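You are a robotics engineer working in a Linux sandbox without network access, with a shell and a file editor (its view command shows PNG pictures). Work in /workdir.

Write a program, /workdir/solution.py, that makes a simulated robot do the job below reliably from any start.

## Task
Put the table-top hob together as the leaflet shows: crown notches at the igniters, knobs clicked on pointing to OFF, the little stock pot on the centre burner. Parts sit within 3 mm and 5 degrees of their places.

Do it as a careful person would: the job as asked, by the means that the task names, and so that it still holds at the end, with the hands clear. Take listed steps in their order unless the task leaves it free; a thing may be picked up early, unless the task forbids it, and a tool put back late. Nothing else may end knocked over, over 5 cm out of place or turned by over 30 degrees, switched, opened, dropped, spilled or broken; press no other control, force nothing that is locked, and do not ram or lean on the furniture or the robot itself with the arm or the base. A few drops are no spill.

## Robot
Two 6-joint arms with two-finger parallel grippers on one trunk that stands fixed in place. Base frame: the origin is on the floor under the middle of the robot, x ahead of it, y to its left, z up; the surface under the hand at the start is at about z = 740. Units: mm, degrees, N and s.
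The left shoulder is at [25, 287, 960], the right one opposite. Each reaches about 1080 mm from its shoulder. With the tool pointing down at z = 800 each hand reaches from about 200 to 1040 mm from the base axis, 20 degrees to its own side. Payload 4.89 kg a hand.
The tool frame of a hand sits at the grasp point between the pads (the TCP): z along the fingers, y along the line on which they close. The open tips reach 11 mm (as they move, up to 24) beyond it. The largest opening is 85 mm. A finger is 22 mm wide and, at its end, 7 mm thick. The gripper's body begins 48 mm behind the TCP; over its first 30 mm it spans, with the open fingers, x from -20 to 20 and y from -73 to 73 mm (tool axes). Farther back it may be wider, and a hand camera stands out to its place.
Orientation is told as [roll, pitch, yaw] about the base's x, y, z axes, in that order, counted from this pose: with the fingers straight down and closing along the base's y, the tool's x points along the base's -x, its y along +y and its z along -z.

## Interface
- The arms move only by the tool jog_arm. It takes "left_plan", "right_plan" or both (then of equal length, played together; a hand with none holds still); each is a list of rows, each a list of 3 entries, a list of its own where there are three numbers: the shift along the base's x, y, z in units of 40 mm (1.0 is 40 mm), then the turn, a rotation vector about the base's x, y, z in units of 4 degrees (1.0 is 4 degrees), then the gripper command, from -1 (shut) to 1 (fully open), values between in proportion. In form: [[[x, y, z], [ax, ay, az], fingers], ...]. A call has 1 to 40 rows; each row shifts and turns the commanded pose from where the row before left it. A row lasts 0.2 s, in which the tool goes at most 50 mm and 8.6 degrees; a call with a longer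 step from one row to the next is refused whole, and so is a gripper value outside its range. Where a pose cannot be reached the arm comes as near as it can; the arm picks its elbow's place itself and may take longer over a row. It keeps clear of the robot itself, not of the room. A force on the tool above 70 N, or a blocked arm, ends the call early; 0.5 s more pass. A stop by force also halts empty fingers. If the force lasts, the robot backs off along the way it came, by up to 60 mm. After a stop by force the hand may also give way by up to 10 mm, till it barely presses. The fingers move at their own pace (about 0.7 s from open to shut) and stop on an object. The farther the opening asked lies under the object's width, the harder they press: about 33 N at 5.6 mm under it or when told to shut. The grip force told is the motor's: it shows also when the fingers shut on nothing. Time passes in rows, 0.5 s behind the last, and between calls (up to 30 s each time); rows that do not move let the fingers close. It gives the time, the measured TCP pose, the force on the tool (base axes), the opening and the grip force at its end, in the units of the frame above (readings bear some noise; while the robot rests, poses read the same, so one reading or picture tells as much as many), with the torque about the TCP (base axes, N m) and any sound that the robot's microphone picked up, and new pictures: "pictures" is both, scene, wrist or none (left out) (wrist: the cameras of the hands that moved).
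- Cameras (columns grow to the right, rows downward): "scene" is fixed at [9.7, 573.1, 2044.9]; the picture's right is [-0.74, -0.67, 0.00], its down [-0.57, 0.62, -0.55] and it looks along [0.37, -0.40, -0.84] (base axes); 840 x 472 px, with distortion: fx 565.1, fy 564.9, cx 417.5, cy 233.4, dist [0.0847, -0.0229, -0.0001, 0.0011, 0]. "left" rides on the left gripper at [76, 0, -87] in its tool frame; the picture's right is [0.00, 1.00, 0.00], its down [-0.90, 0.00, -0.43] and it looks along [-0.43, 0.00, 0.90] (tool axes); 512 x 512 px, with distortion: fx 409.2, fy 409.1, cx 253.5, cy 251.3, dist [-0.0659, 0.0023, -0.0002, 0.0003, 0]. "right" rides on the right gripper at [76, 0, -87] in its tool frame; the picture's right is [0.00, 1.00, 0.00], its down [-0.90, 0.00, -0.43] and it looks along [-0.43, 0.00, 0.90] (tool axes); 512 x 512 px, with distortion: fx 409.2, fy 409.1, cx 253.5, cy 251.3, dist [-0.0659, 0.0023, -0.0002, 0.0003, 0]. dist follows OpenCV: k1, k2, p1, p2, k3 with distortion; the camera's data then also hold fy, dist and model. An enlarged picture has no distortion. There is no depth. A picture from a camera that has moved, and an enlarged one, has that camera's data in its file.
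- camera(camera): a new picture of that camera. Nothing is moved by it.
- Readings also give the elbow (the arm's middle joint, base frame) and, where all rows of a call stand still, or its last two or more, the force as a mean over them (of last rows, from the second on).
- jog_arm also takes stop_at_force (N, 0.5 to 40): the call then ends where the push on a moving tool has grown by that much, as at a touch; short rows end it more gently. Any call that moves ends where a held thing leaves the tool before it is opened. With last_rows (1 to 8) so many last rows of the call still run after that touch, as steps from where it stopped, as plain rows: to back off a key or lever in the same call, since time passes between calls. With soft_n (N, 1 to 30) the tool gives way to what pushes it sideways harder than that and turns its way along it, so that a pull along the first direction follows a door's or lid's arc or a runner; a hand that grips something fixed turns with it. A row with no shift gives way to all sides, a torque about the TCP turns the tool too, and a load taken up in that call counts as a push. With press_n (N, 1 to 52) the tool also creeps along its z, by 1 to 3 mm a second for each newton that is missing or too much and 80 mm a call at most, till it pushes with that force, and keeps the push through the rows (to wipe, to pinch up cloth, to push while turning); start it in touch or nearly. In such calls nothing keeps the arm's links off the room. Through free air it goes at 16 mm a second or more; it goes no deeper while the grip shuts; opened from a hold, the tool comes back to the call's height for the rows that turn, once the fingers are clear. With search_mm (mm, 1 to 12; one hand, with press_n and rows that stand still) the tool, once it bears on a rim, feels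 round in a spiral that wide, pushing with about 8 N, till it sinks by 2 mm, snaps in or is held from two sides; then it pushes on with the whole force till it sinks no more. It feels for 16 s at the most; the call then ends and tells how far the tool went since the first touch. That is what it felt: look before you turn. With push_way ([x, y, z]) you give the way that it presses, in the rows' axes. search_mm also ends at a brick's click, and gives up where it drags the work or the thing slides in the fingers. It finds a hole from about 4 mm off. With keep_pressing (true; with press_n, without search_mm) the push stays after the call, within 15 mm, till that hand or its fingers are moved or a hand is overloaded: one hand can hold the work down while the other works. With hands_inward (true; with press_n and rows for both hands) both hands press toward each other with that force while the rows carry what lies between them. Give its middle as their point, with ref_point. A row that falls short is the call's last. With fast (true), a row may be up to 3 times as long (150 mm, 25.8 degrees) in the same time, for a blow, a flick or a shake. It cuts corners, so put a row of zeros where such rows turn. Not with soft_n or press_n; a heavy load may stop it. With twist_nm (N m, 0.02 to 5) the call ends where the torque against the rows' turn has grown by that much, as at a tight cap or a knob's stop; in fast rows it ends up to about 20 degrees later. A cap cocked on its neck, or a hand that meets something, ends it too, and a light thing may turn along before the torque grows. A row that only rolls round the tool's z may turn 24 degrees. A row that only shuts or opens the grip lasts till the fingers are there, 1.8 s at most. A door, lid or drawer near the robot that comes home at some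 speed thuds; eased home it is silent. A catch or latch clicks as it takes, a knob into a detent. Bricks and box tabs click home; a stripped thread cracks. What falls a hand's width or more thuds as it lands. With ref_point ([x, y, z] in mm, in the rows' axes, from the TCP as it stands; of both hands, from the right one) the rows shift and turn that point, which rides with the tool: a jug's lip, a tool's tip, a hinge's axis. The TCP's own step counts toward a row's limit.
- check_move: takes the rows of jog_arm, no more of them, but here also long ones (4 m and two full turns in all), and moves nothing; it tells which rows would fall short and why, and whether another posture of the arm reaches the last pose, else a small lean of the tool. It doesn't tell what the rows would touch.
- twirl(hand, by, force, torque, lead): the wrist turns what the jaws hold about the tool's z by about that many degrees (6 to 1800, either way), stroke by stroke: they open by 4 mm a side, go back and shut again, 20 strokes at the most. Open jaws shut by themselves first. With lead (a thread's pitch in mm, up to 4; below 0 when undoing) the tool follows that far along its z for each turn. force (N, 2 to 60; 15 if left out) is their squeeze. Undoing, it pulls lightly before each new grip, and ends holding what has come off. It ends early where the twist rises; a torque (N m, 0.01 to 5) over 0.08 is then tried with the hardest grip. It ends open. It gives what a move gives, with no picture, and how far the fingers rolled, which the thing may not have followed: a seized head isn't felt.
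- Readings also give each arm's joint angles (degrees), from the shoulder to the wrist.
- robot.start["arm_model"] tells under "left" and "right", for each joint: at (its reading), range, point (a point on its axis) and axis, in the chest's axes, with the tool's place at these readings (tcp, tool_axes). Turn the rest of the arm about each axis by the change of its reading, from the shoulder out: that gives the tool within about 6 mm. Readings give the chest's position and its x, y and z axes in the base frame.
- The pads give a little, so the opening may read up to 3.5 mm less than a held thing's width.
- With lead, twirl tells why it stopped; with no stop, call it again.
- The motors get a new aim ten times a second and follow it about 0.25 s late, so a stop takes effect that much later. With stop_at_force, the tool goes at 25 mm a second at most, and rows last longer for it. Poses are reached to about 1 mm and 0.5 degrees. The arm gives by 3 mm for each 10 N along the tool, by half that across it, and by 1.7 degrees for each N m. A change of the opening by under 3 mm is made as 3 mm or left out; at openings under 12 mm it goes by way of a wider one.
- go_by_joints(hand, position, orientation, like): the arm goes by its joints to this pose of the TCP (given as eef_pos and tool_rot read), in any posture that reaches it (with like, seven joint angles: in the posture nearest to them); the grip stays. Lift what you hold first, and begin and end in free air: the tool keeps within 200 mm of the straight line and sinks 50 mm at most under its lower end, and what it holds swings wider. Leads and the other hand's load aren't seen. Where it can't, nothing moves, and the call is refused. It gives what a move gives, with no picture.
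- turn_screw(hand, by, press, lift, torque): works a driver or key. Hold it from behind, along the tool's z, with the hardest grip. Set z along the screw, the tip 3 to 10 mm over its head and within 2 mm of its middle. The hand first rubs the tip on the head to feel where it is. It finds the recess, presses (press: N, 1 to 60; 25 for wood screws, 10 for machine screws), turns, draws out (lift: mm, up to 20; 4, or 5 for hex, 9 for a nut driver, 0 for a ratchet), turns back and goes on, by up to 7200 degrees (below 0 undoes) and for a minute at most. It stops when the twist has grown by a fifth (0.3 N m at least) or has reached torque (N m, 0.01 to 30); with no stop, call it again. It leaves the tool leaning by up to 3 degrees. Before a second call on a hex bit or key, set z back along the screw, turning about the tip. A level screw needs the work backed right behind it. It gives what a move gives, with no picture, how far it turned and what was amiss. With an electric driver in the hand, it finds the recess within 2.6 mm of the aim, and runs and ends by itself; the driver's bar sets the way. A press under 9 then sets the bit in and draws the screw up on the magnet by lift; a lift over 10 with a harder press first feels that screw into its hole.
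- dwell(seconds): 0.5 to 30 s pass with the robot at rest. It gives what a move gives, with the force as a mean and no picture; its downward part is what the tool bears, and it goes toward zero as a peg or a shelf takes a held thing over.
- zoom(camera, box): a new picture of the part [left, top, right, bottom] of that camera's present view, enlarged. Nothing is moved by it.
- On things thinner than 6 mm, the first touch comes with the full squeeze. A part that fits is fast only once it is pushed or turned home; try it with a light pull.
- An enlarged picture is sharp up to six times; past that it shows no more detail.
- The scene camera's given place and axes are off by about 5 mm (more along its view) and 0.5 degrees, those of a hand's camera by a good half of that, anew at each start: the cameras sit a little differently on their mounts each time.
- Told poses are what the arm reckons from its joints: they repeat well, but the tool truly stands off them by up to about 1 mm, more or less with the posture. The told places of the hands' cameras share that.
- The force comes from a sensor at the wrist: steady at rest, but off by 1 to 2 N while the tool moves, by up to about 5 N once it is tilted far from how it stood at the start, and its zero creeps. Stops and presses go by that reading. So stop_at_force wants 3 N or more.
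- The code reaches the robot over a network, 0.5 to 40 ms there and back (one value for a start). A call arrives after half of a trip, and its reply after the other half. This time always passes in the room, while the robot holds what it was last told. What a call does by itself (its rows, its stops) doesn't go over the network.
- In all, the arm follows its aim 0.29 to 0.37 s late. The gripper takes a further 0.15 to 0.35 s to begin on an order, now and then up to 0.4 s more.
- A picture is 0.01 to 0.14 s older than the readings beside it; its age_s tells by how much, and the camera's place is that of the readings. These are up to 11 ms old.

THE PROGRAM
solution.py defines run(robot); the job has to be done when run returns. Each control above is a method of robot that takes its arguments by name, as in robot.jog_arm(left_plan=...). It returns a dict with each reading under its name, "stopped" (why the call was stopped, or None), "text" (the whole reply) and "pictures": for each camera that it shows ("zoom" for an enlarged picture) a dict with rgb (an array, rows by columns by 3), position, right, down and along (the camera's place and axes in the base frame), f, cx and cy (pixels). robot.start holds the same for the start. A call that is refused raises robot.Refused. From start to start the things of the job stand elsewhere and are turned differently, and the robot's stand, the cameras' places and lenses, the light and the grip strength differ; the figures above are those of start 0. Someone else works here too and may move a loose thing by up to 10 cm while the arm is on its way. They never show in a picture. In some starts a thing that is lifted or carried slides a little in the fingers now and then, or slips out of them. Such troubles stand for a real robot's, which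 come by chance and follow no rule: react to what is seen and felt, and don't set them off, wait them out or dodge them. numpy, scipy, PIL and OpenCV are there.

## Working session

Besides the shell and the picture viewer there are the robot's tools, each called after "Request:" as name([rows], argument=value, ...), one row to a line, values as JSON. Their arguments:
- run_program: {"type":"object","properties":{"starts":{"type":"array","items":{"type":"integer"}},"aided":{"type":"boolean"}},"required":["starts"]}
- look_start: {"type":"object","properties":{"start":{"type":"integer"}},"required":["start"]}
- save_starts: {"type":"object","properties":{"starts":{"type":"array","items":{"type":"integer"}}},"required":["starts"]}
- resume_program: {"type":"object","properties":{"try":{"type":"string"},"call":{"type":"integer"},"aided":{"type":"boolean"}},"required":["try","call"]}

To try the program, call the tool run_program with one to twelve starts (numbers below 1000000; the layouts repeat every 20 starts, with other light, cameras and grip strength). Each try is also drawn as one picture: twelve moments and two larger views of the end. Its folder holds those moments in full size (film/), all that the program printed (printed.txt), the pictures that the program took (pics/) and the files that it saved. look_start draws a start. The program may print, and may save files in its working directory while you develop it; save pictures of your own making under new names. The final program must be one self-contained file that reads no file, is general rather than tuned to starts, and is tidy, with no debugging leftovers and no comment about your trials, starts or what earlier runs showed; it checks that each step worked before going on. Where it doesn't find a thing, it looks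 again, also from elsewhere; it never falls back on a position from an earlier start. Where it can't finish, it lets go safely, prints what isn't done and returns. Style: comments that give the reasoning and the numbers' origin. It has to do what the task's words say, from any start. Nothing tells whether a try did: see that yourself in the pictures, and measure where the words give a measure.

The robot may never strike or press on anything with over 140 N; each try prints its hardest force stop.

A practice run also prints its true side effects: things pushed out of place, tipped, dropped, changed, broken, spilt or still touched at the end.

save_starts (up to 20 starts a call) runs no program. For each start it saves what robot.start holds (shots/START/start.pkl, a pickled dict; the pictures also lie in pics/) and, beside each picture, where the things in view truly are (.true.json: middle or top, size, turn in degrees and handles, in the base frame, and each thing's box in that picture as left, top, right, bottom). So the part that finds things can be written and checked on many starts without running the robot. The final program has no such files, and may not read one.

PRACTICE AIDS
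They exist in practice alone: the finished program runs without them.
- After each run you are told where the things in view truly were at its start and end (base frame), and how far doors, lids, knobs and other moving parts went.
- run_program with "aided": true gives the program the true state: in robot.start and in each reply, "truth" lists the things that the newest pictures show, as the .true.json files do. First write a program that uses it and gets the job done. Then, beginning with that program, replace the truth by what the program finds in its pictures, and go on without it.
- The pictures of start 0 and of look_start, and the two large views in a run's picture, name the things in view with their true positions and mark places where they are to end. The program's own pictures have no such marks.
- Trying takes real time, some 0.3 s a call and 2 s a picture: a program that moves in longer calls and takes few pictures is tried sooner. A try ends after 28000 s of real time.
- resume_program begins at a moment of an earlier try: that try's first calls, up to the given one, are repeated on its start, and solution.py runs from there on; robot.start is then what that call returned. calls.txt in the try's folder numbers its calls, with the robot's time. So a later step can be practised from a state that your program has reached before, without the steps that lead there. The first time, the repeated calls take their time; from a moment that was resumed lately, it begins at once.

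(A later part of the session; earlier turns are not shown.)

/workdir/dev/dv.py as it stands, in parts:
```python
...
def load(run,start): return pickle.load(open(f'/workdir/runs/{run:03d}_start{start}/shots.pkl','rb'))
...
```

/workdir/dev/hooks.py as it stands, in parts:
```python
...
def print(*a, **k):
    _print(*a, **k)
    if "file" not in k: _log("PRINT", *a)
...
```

View /workdir/runs/040_start175/film.png

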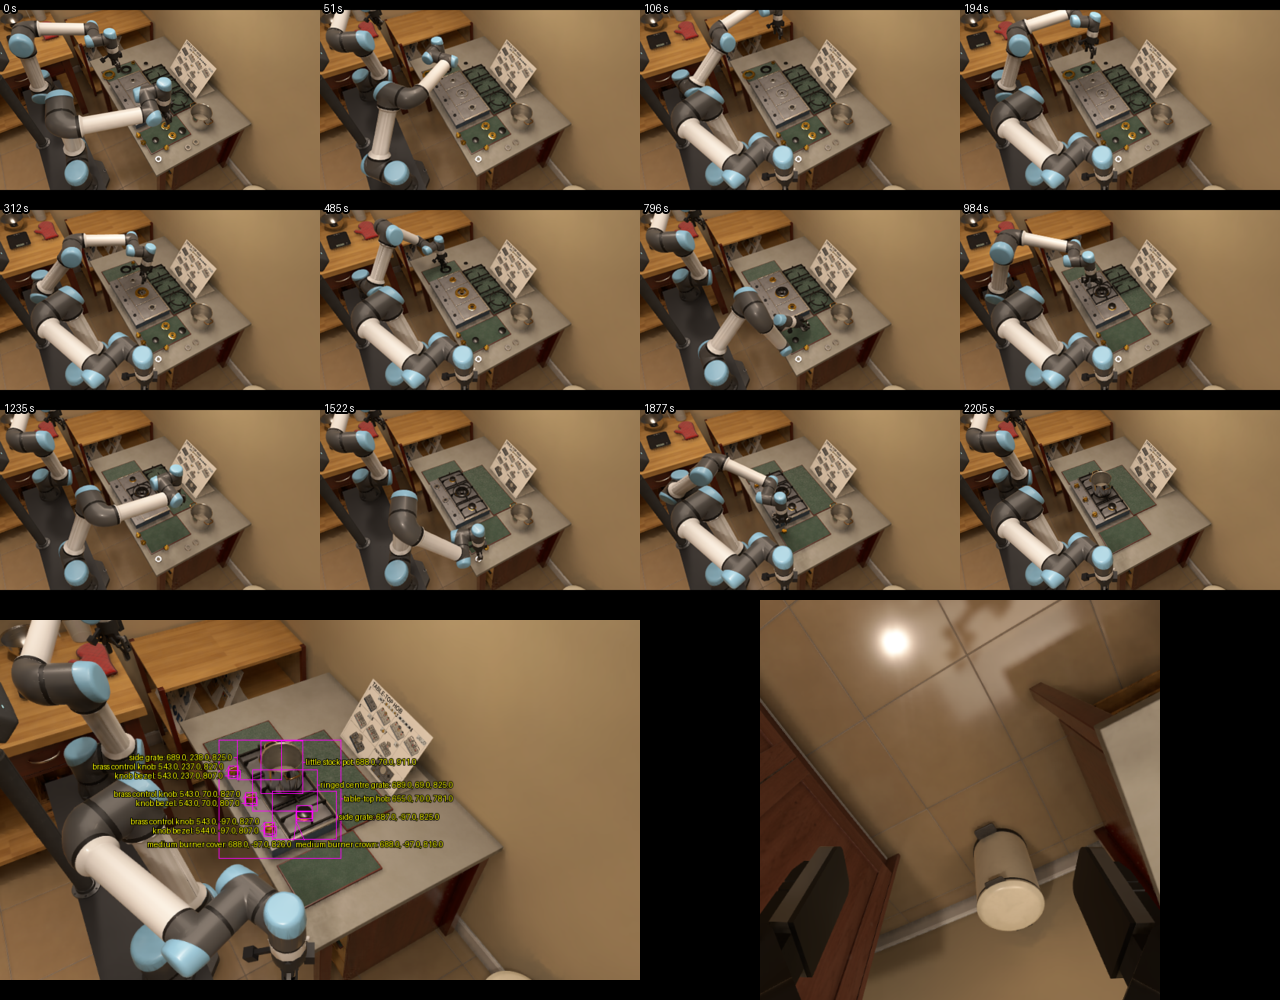

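```bash
cd /workdir; cat src/a_geom.py src/c_vision.py; python3 - <<'E'
import json,glob
f=sorted(glob.glob('/workdir/shots/*/pics/*scene*.true.json'))
d=json.load(open(f[0])); d=d if isinstance(d,list) else d.get('things',d); print([t for t in d if 'inner' in t['name']])
E
```

```text
"""Puts the table-top hob together: crowns, covers, grates, bezels, knobs and last the pot.

The hob and the parts are modelled by their sharp edges, and found by fitting those edges to enlarged
hand-camera pictures. Each part is gripped, looked at in the fingers, lined up with what lies under its
seat, lowered by feel and measured where it sits. If a step fails, the part is put down, looked for
again, stood upright if it has fallen over, and tried anew.

Lengths are in mm, angles in degrees and forces in N.
"""
import collections
import contextlib
import copy
import functools
import itertools

import cv2
import numpy as np
from scipy.spatial.transform import Rotation

# ---------------------------------------------------------------- poses (4 x 4 matrices)


def pose(at=(0, 0, 0), yaw=0.0, pitch=0.0, roll=0.0):
    out = np.eye(4)
    out[:3, :3] = Rotation.from_euler("xyz", [roll, pitch, yaw], degrees=True).as_matrix()
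    out[:3, 3] = at
    return out


def nudge(change):
    """The pose for a shift (mm) and a rotation vector (degrees), six numbers in all."""
    out = np.eye(4)
    out[:3, :3] = Rotation.from_rotvec(change[3:], degrees=True).as_matrix()
    out[:3, 3] = change[:3]
    return out


def shifted(where, by):
    """The pose moved along the base's axes."""
    return pose(by) @ where


def inverse(where):
    return np.linalg.inv(where)


def apply(where, points):
    return np.asarray(points, float) @ where[:3, :3].T + where[:3, 3]


def turn_between(start, end):
    return Rotation.from_matrix(end[:3, :3] @ start[:3, :3].T).as_rotvec(degrees=True)


def yaw_of(where):
    return np.degrees(np.arctan2(where[1, 0] - where[0, 1], where[0, 0] + where[1, 1]))


def tilt_of(where):
    return np.degrees(np.arccos(np.clip(where[2, 2], -1, 1)))


def wrap(angle, period=360.0):
    return (angle + period / 2) % period - period / 2


def apart(a, b):
    """Level distance between two poses."""
    return float(np.hypot(*(a[:2, 3] - b[:2, 3])))


def grid(*axes):
    return np.stack(np.meshgrid(*axes, indexing="ij"), -1).reshape(-1, len(axes)).astype(float)


def span(reach, step):
    """Values from -reach to reach with zero among them."""
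    count = int(round(reach / step))
    return np.arange(-count, count + 1) * step


# ---------------------------------------------------------------- shapes


class Shape:
    """A rigid thing: points on its sharp edges, solids that hide them, and the room it takes."""

    def __init__(self):
        self.points = np.zeros((0, 3))
        self.tangents = np.zeros((0, 3))
        self.solids = []  # functions that tell which points lie inside
        self.columns = []  # functions that tell how far points lie beside or over the thing
        self.radius = self.top = 0.0
        self.key = None  # the few edges that tell which way a nearly round thing is turned

    def edge(self, points, tangents):
        self.points = np.vstack([self.points, points])
        self.tangents = np.vstack([self.tangents, np.broadcast_to(tangents, np.shape(points))])
        return self

    def line(self, start, end, step=3.0):
        start, way = np.array(start, float), np.subtract(end, start)
        length = np.linalg.norm(way)
        count = max(2, int(length / step))
        return self.edge(start + np.outer((np.arange(count) + 0.5) / count, way), way / length)

    def circle(self, radius, z, at=(0, 0), gap=0.0):
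        """A level circle, left open by gap mm to either side of the +x direction."""
        count = int(np.clip(4 * radius, 32, 140))
        angle = (np.arange(count) + 0.5) * 2 * np.pi / count
        angle = angle[(np.cos(angle) < 0) | (radius * np.abs(np.sin(angle)) >= gap)]
        cos, sin, zero = np.cos(angle), np.sin(angle), 0 * angle
        return self.edge(np.c_[at[0] + radius * cos, at[1] + radius * sin, z + zero],
                         np.c_[-sin, cos, zero])

    def body(self, inside, column, radius, top):
        self.solids.append(inside)
        self.columns.append(column)
        self.radius, self.top = max(self.radius, radius), max(self.top, top)
        return self

    def lathe(self, outline, at=(0, 0)):
        """A turned solid with this (radius, height) outline."""
        outline = np.array(outline, float)
        mask = np.zeros(np.ceil(outline.max(0)[::-1] * 5).astype(int) + 2, np.uint8)
        cv2.fillPoly(mask, [np.round(outline * 5).astype(np.int32)], 1)
        mask = cv2.erode(mask, np.ones((3, 3), np.uint8))
        ends = np.stack([outline, np.roll(outline, 1, 0)])
        inner, (outer, top) = ends[..., 0].min(0), ends.max(0).T

        def radius_of(points):
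            return np.hypot(points[..., 0] - at[0], points[..., 1] - at[1])

        def inside(points):
            row = np.clip(np.round(points[..., 2] * 5), -1, mask.shape[0] - 1).astype(int)
            col = np.minimum(np.round(radius_of(points) * 5), mask.shape[1] - 1).astype(int)
            return mask[row, col] > 0

        def column(points):
            radius = radius_of(points)[:, None]
            return np.maximum(np.maximum(inner - radius, radius - outer), points[:, 2:] - top).min(1)

        return self.body(inside, column, np.hypot(*at) + outer.max(), top.max())

    def block(self, corner, other):
        low, high = np.minimum(corner, other), np.maximum(corner, other)
        return self.body(lambda p: ((p > low + 0.2) & (p < high - 0.2)).all(-1),
                         lambda p: np.maximum((low - p)[:, :2].max(1), (p - high).max(1)),
                         np.hypot(*np.maximum(-low, high)[:2]), high[2])

    def slab(self, corners, top):
        """A flat convex solid with these corners, listed anticlockwise."""
        sides = np.roll(corners, -1, 0) - corners
        normals = sides[:, ::-1] * [1, -1] / np.linalg.norm(sides, axis=1, keepdims=True)

        def column(points):
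            beside = (points[..., :2] @ normals.T - (normals * corners).sum(1)).max(-1)
            return np.maximum(beside, points[..., 2] - top)

        return self.body(lambda p: column(p) < -0.2, column, np.hypot(*corners.T).max(), top)

    def add(self, other, where=np.eye(4), edges=True):
        """Takes in another shape that stands upright at the given pose."""
        if edges:
            self.edge(apply(where, other.points), other.tangents @ where[:3, :3].T)
        back = inverse(where)
        for inside, column in zip(other.solids, other.columns):
            self.body(lambda p, test=inside: test(apply(back, p)),
                      lambda p, test=column: test(apply(back, p)),
                      other.radius + np.hypot(*where[:2, 3]), other.top + where[2, 3])
        return self

    def only(self, keep):
        """The same shape with some of its edge points."""
        other = copy.copy(self)
        other.points, other.tangents = self.points[keep], self.tangents[keep]
        return other

    def thinned(self, most):
        return self.only(np.linspace(0, len(self.points) - 1, min(most, len(self.points))).astype(int))

    def keyed(self, first):
        self.key = self.only(slice(first, None))
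        return self

    def seen_from(self, eye):
        """Which edge points have a free line of sight to the eye (given in the shape's frame)."""
        ways = eye - self.points
        ways /= np.linalg.norm(ways, axis=1, keepdims=True)
        rise = self.top - min(self.points[:, 2].min(), 0)
        steps = np.arange(0.6, 1.0 + rise / max(np.median(ways[:, 2]), 0.4), 0.8)
        rays = self.points[:, None] + ways[:, None] * steps[:, None]
        free = np.ones(len(ways), bool)
        for inside in self.solids:
            free[free] = ~inside(rays[free]).any(1)
        return free

    def gaps(self, points, most=30.0):
        """How far each point is from the thing. The hand comes from above, so overhangs count as solid."""
        gaps = np.full(len(points), most)
        near = np.flatnonzero((np.hypot(points[:, 0], points[:, 1]) < self.radius + most)
                              & (points[:, 2] < self.top + most) & (points[:, 2] > -PLATE - 1))
        for column in self.columns if len(near) else ():
            gaps[near] = np.minimum(gaps[near], column(points[near]))
        return gaps


# ---------------------------------------------------------------- seeing


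class View:
    """An enlarged (so undistorted) picture, with the camera's pose and colours corrected."""

    def __init__(self, picture, mount, gains):
        self.rgb = (picture["rgb"] * gains).astype(np.float32)
        self.size = np.array(self.rgb.shape[1::-1])
        self.f, self.centre = picture["f"], np.array([picture["cx"], picture["cy"]])
        self.told = np.eye(4)
        axes = np.column_stack([picture[key] for key in ("right", "down", "along")])
        self.told[:3, :3] = Rotation.from_matrix(axes).as_matrix()
        self.told[:3, 3] = picture["position"]
        self.pose = self.told @ mount
        self.smooth = cv2.GaussianBlur(self.rgb, (0, 0), 0.9)
        self.blocked = np.zeros(self.rgb.shape[:2], np.uint8)
        self.maps = {}

    def project(self, points, camera=None):
        local = apply(inverse(self.pose if camera is None else camera), points)
        return self.f * local[..., :2] / np.maximum(local[..., 2:], 1.0) + self.centre

    def on_level(self, pixels, z):
        """The points at height z that these pixels show."""
        rays = np.c_[(pixels - self.centre) / self.f, np.ones(len(pixels))] @ self.pose[:3, :3].T
        return self.pose[:3, 3] + rays * (z - self.pose[2, 3]) / np.minimum(rays[:, 2:], -0.1)

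    def scale(self, point):
        """Pixels per mm at that point."""
        return self.f / max(apply(inverse(self.pose), point)[2], 1.0)

    def cover(self, points):
        """Marks the outline of these points as hidden, with 3 pixels to spare."""
        pixels = self.project(points)
        pixels = pixels[(np.abs(pixels) < 30000).all(1)]  # the rest are beside or behind the camera
        if len(pixels):
            hull = cv2.convexHull(pixels.astype(np.int32))
            cv2.fillConvexPoly(self.blocked, hull, 1)
            cv2.polylines(self.blocked, [hull], True, 1, 7)

    def discount(self, shape, where):
        """Marks the edges of a known thing as hidden, so that they can't pass for another's."""
        _, pixels, normals = self.edges_of(shape, where)
        scale = self.scale(where[:3, 3])
        along = normals[:, ::-1] * [1, -1] * 5 * scale  # its points are up to 10 mm apart
        strokes = np.round(np.stack([pixels - along, pixels + along], 1)).astype(np.int32)
        cv2.polylines(self.blocked, list(strokes), False, 1, int(np.clip(2 * scale, 3, 9)))

    def frames(self, pixels):
        return ((pixels > 3) & (pixels < self.size - 4)).all(-1)

    def shows(self, pixels):
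        inside = self.frames(pixels)
        col, row = np.moveaxis(np.where(inside[..., None], pixels, 0).astype(int), -1, 0)
        return inside & (self.blocked[row, col] == 0)

    def sample(self, pixels):
        return cv2.remap(self.smooth, pixels.astype(np.float32), None, cv2.INTER_LINEAR,
                         borderMode=cv2.BORDER_REPLICATE)

    def colours(self, points):
        """The colours at those of the points that the picture shows."""
        pixels = self.project(points)
        return self.sample(pixels[None])[0][self.shows(pixels)]

    def edges_of(self, shape, where):
        """The shape's edge points that this picture shows: their indices, pixels and normals."""
        pixels = self.project(apply(where, shape.points))
        keep = self.shows(pixels)
        if keep.any():
            keep[keep] = shape.only(keep).seen_from(apply(inverse(where), self.pose[:3, 3]))
        way = self.project(apply(where, shape.points + 0.1 * shape.tangents)) - pixels
        normals = way[:, ::-1] * [1, -1] / (np.linalg.norm(way, axis=1, keepdims=True) + 1e-9)
        return np.flatnonzero(keep), pixels[keep], normals[keep]

    def crossings(self, pixels, normals, reach):
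        """Edges met along each normal within reach pixels: offsets and strengths (0 to 1)."""
        offsets = span(reach + 2, 1.0)
        strip = self.sample(pixels[:, None] + normals[:, None] * offsets[:, None])
        slope = np.linalg.norm(strip[:, 2:] - strip[:, :-2], axis=2) / 2
        before, at, after = slope[:, :-2], slope[:, 1:-1], slope[:, 2:]
        peak = (at > before) & (at >= after)
        fine = 0.5 * (before - after) / np.minimum(before - 2 * at + after, -1e-6)
        # Contrast counts against the brightness there, so that black on dark felt is an edge too.
        contrast = at / (strip[:, 2:-2].mean(2) + 40)
        return offsets[2:-2] + np.clip(fine, -0.5, 0.5), peak * contrast**2 / (contrast**2 + 0.05**2)

    def edge_maps(self, spread):
        """For each of 8 directions, how strong an edge of that direction lies within spread pixels."""
        if spread not in self.maps:
            blur = max(0.9, 0.45 * spread)
            image = np.log(cv2.GaussianBlur(self.rgb, (0, 0), blur) + 25)
            dx = cv2.Sobel(image, cv2.CV_32F, 1, 0) * (blur / 8)
            dy = cv2.Sobel(image, cv2.CV_32F, 0, 1) * (blur / 8)
            cos2, sin2 = (dx * dx - dy * dy).sum(2), (2 * dx * dy).sum(2)
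            power = np.hypot(cos2, sin2) + 1e-9
            strength = power / (power + 0.035**2) * (self.blocked == 0)
            disc = cv2.getStructuringElement(cv2.MORPH_ELLIPSE, (2 * spread + 1,) * 2)
            maps = []
            for angle in np.arange(8) * np.pi / 4:
                match = np.maximum(cos2 * np.cos(angle) + sin2 * np.sin(angle), 0) / power
                maps.append(cv2.dilate(np.round(250 * match**3 * strength).astype(np.uint8), disc))
            self.maps[spread] = np.array(maps)
        return self.maps[spread]


def scan(shape, view, poses, shifts, step, most=70):
    """Edge match (0 to 1) of the shape for each of the poses with each of the shifts."""
    maps = view.edge_maps(int(0.55 * step * view.scale(poses[0][:3, 3])))
    free = np.pad(view.blocked[1:-1, 1:-1] == 0, 1).ravel()
    to_camera = inverse(view.pose)
    moves = (to_camera[:3, :3] @ shifts.T).astype(np.float32)
    some = shape.thinned(2 * most)
    scores = np.zeros((len(poses), len(shifts)), np.float32)
    for score, where in zip(scores, poses):
        seen = some.seen_from(apply(inverse(where), view.pose[:3, 3]))
        points = apply(where, some.points[seen])
        way = view.project(points + some.tangents[seen] @ where[:3, :3].T) - view.project(points)
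        bins = np.round(np.arctan2(-way[:, 0], way[:, 1]) * 8 / np.pi).astype(int) % 8
        x, y, depth = apply(to_camera, points).T.astype(np.float32)[..., None] + moves[:, None]
        scale = np.float32(view.f) / depth
        col = np.clip(x * scale + np.float32(view.centre[0] + 0.5), 0, view.size[0] - 1).astype(np.int32)
        row = np.clip(y * scale + np.float32(view.centre[1] + 0.5), 0, view.size[1] - 1).astype(np.int32)
        index = row * np.int32(view.size[0]) + col
        shown = free[index]
        total = (maps.ravel()[index + bins[:, None] * free.size] * shown).sum(0) / 250
        # What is out of sight doesn't count against a place, as long as half of the shape shows.
        score[:] = total / np.maximum(shown.sum(0), max(0.5 * len(points), 1))
    return scores


def best_match(shape, views, poses, shifts, step, most=70):
    scores = sum(scan(shape, view, poses, shifts, step, most) for view in views)
    turn, shift = np.unravel_index(scores.argmax(), scores.shape)
    return shifted(poses[turn], shifts[shift])


def fit(shape, where, views, loose, reach=1.5, mount_loose=(0,) * 6):
    """Pulls the shape's edges onto those in the pictures.

    loose tells how far the pose may give along and about the shape's own axes (mm, degrees), and
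    reach how far off its edges may be at first. With mount_loose the camera's place on the hand
    gives too, and the views are corrected. Returns the pose and the share of edges found.
    """
    loose = np.r_[loose, mount_loose].astype(float)
    axes = np.eye(12)[loose > 0]
    hold = np.diag(loose[loose > 0] ** -2)
    start, cameras, change = where, [view.pose for view in views], np.zeros(len(axes))

    def pixels_at(view, camera, points, change):
        full = change @ axes
        return view.project(apply(start @ nudge(full[:6]), points), camera @ nudge(full[6:]))

    for widths in ((1.0, 0.7, 0.5, 0.35), (0.35, 0.25, 0.15, 0.1, 0.0, 0.0, 0.0)):
        base, sights = change.copy(), []
        for view, camera in zip(views, cameras):
            index, pixels, normals = view.edges_of(shape, where)
            if len(index) < 12:
                continue
            pixel_reach = reach * view.scale(where[:3, 3])
            moved = [pixels_at(view, camera, shape.points[index], base + 0.01 * axis)
                     for axis in np.eye(len(axes))]
            slopes = ((np.array(moved) - pixels) * normals).sum(2).T / 0.01
            found = view.crossings(pixels, normals, 2 * widths[0] * pixel_reach + 3)
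            sights.append((slopes, pixel_reach, *found))
        if not sights:
            return start, 0.0
        for width in widths:
            matrix, pull, hits = hold.copy(), -hold @ change, []
            for slopes, pixel_reach, offsets, strengths in sights:
                sigma = max(width * pixel_reach, 0.8)
                misses = offsets - (slopes @ (change - base))[:, None]
                weights = strengths * np.exp(-0.5 * (misses / sigma) ** 2)
                hits.append((strengths * (np.abs(misses) < 1.3)).max(1))
                # The 0.15 lets an edge that isn't there count as missing.
                weights /= (weights.sum(1, keepdims=True) + 0.15) * sigma**2
                matrix += slopes.T @ (weights.sum(1)[:, None] * slopes)
                pull += slopes.T @ (weights * misses).sum(1)
            change = change + np.linalg.solve(matrix, pull)
        where = start @ nudge((change @ axes)[:6])
        for view, camera in zip(views, cameras):
            view.pose = camera @ nudge((change @ axes)[6:])
    return where, float(np.concatenate(hits).mean())
[{'name': 'inner burner crown', 'centre': [710.0, 436.0, 758.0], 'size': [33.0, 33.0, 19.0], 'yaw': -92.0, 'tilt': 0, 'foot_top_z': [749.0, 768.0], 'box': [242, 322, 257, 336]}, {'name': 'inner burner cover', 'centre': [865.0, 373.0, 746.0], 'size': [38.0, 38.0, 12.0], 'yaw': -109.0, 'tilt': 0, 'foot_top_z': [740.0, 752.0], 'box': [225, 271, 240, 284]}]
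```

```bash
cd /workdir; ls pics | head -30; ls runs | head -50; grep -o "inner burner crown middle [^;]*" all_truth.txt | head -25
```

```text
leaf.png
m.png
m2.png
scenes0.png
scenes1.png
scenes2.png
scenes3.png
002_start0
003_start0
004_start0
005_start0
006_start0
007_start0
007_start12
008_start0
008_start12
009_start21
009_start23
009_start26
009_start28
009_start30
009_start33
009_start38
009_start39
010_start0
011_start0
012_start0
013_start1
013_start11
013_start14
013_start3
013_start6
013_start8
014_start1
015_start1
016_start1
017_start11
017_start14
017_start2
017_start3
017_start6
017_start8
018_start8
019_start8
020_start8
021_start10
021_start12
021_start13
021_start15
021_start16
021_start17
021_start18
021_start19
021_start4
021_start5
021_start7
021_start9
```

View /workdir/pics/leaf.png

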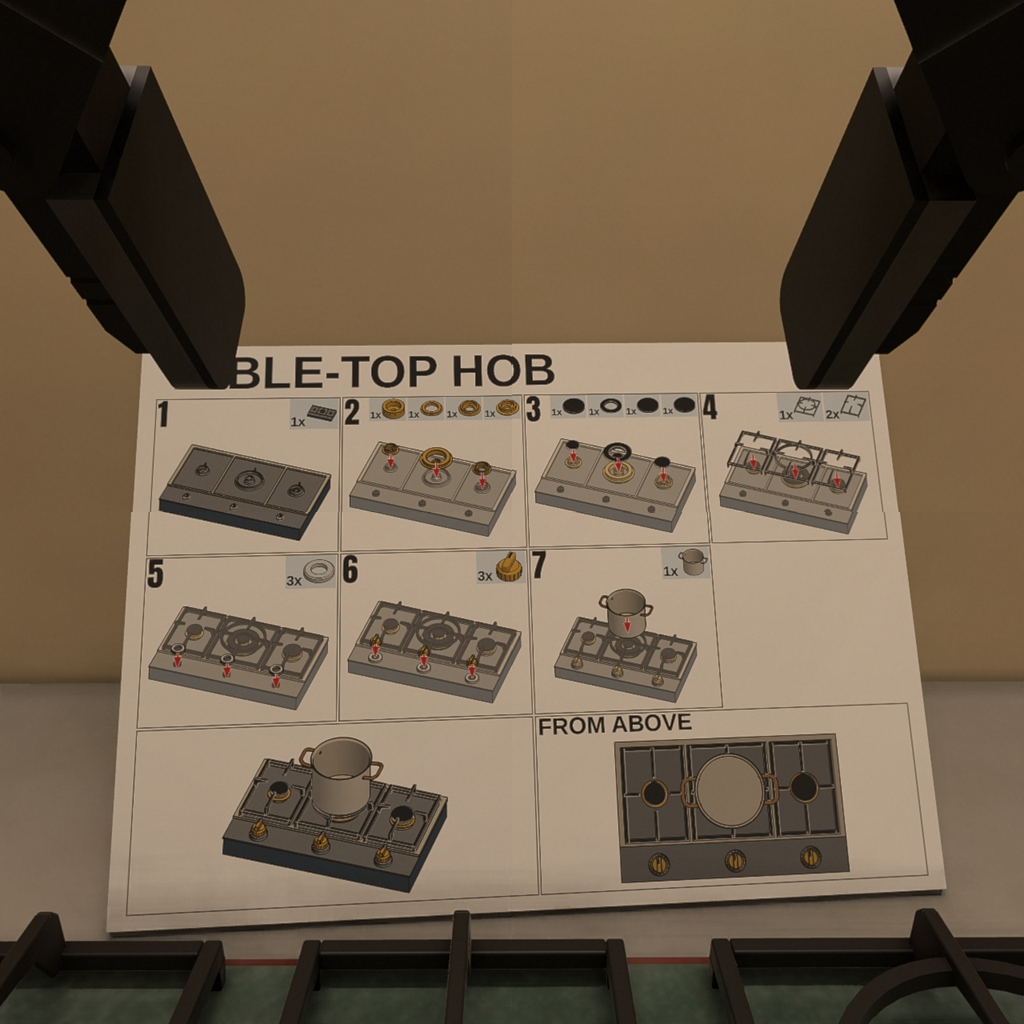

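```bash
cd /workdir; cat src/*.py > solution.py; rm -rf bak/src041; cp -r src bak/src041; python3 -c "import ast;ast.parse(open('solution.py').read())"; python3 -m pyflakes solution.py 2>&1 | head; awk 'length>120' solution.py; grep -n -i "open(\|pickle\|trial\|start [0-9]\|debug\|truth" solution.py; wc solution.py
```

```text
python3.13: No module named pyflakes
 1836 11948 90574 solution.py
```

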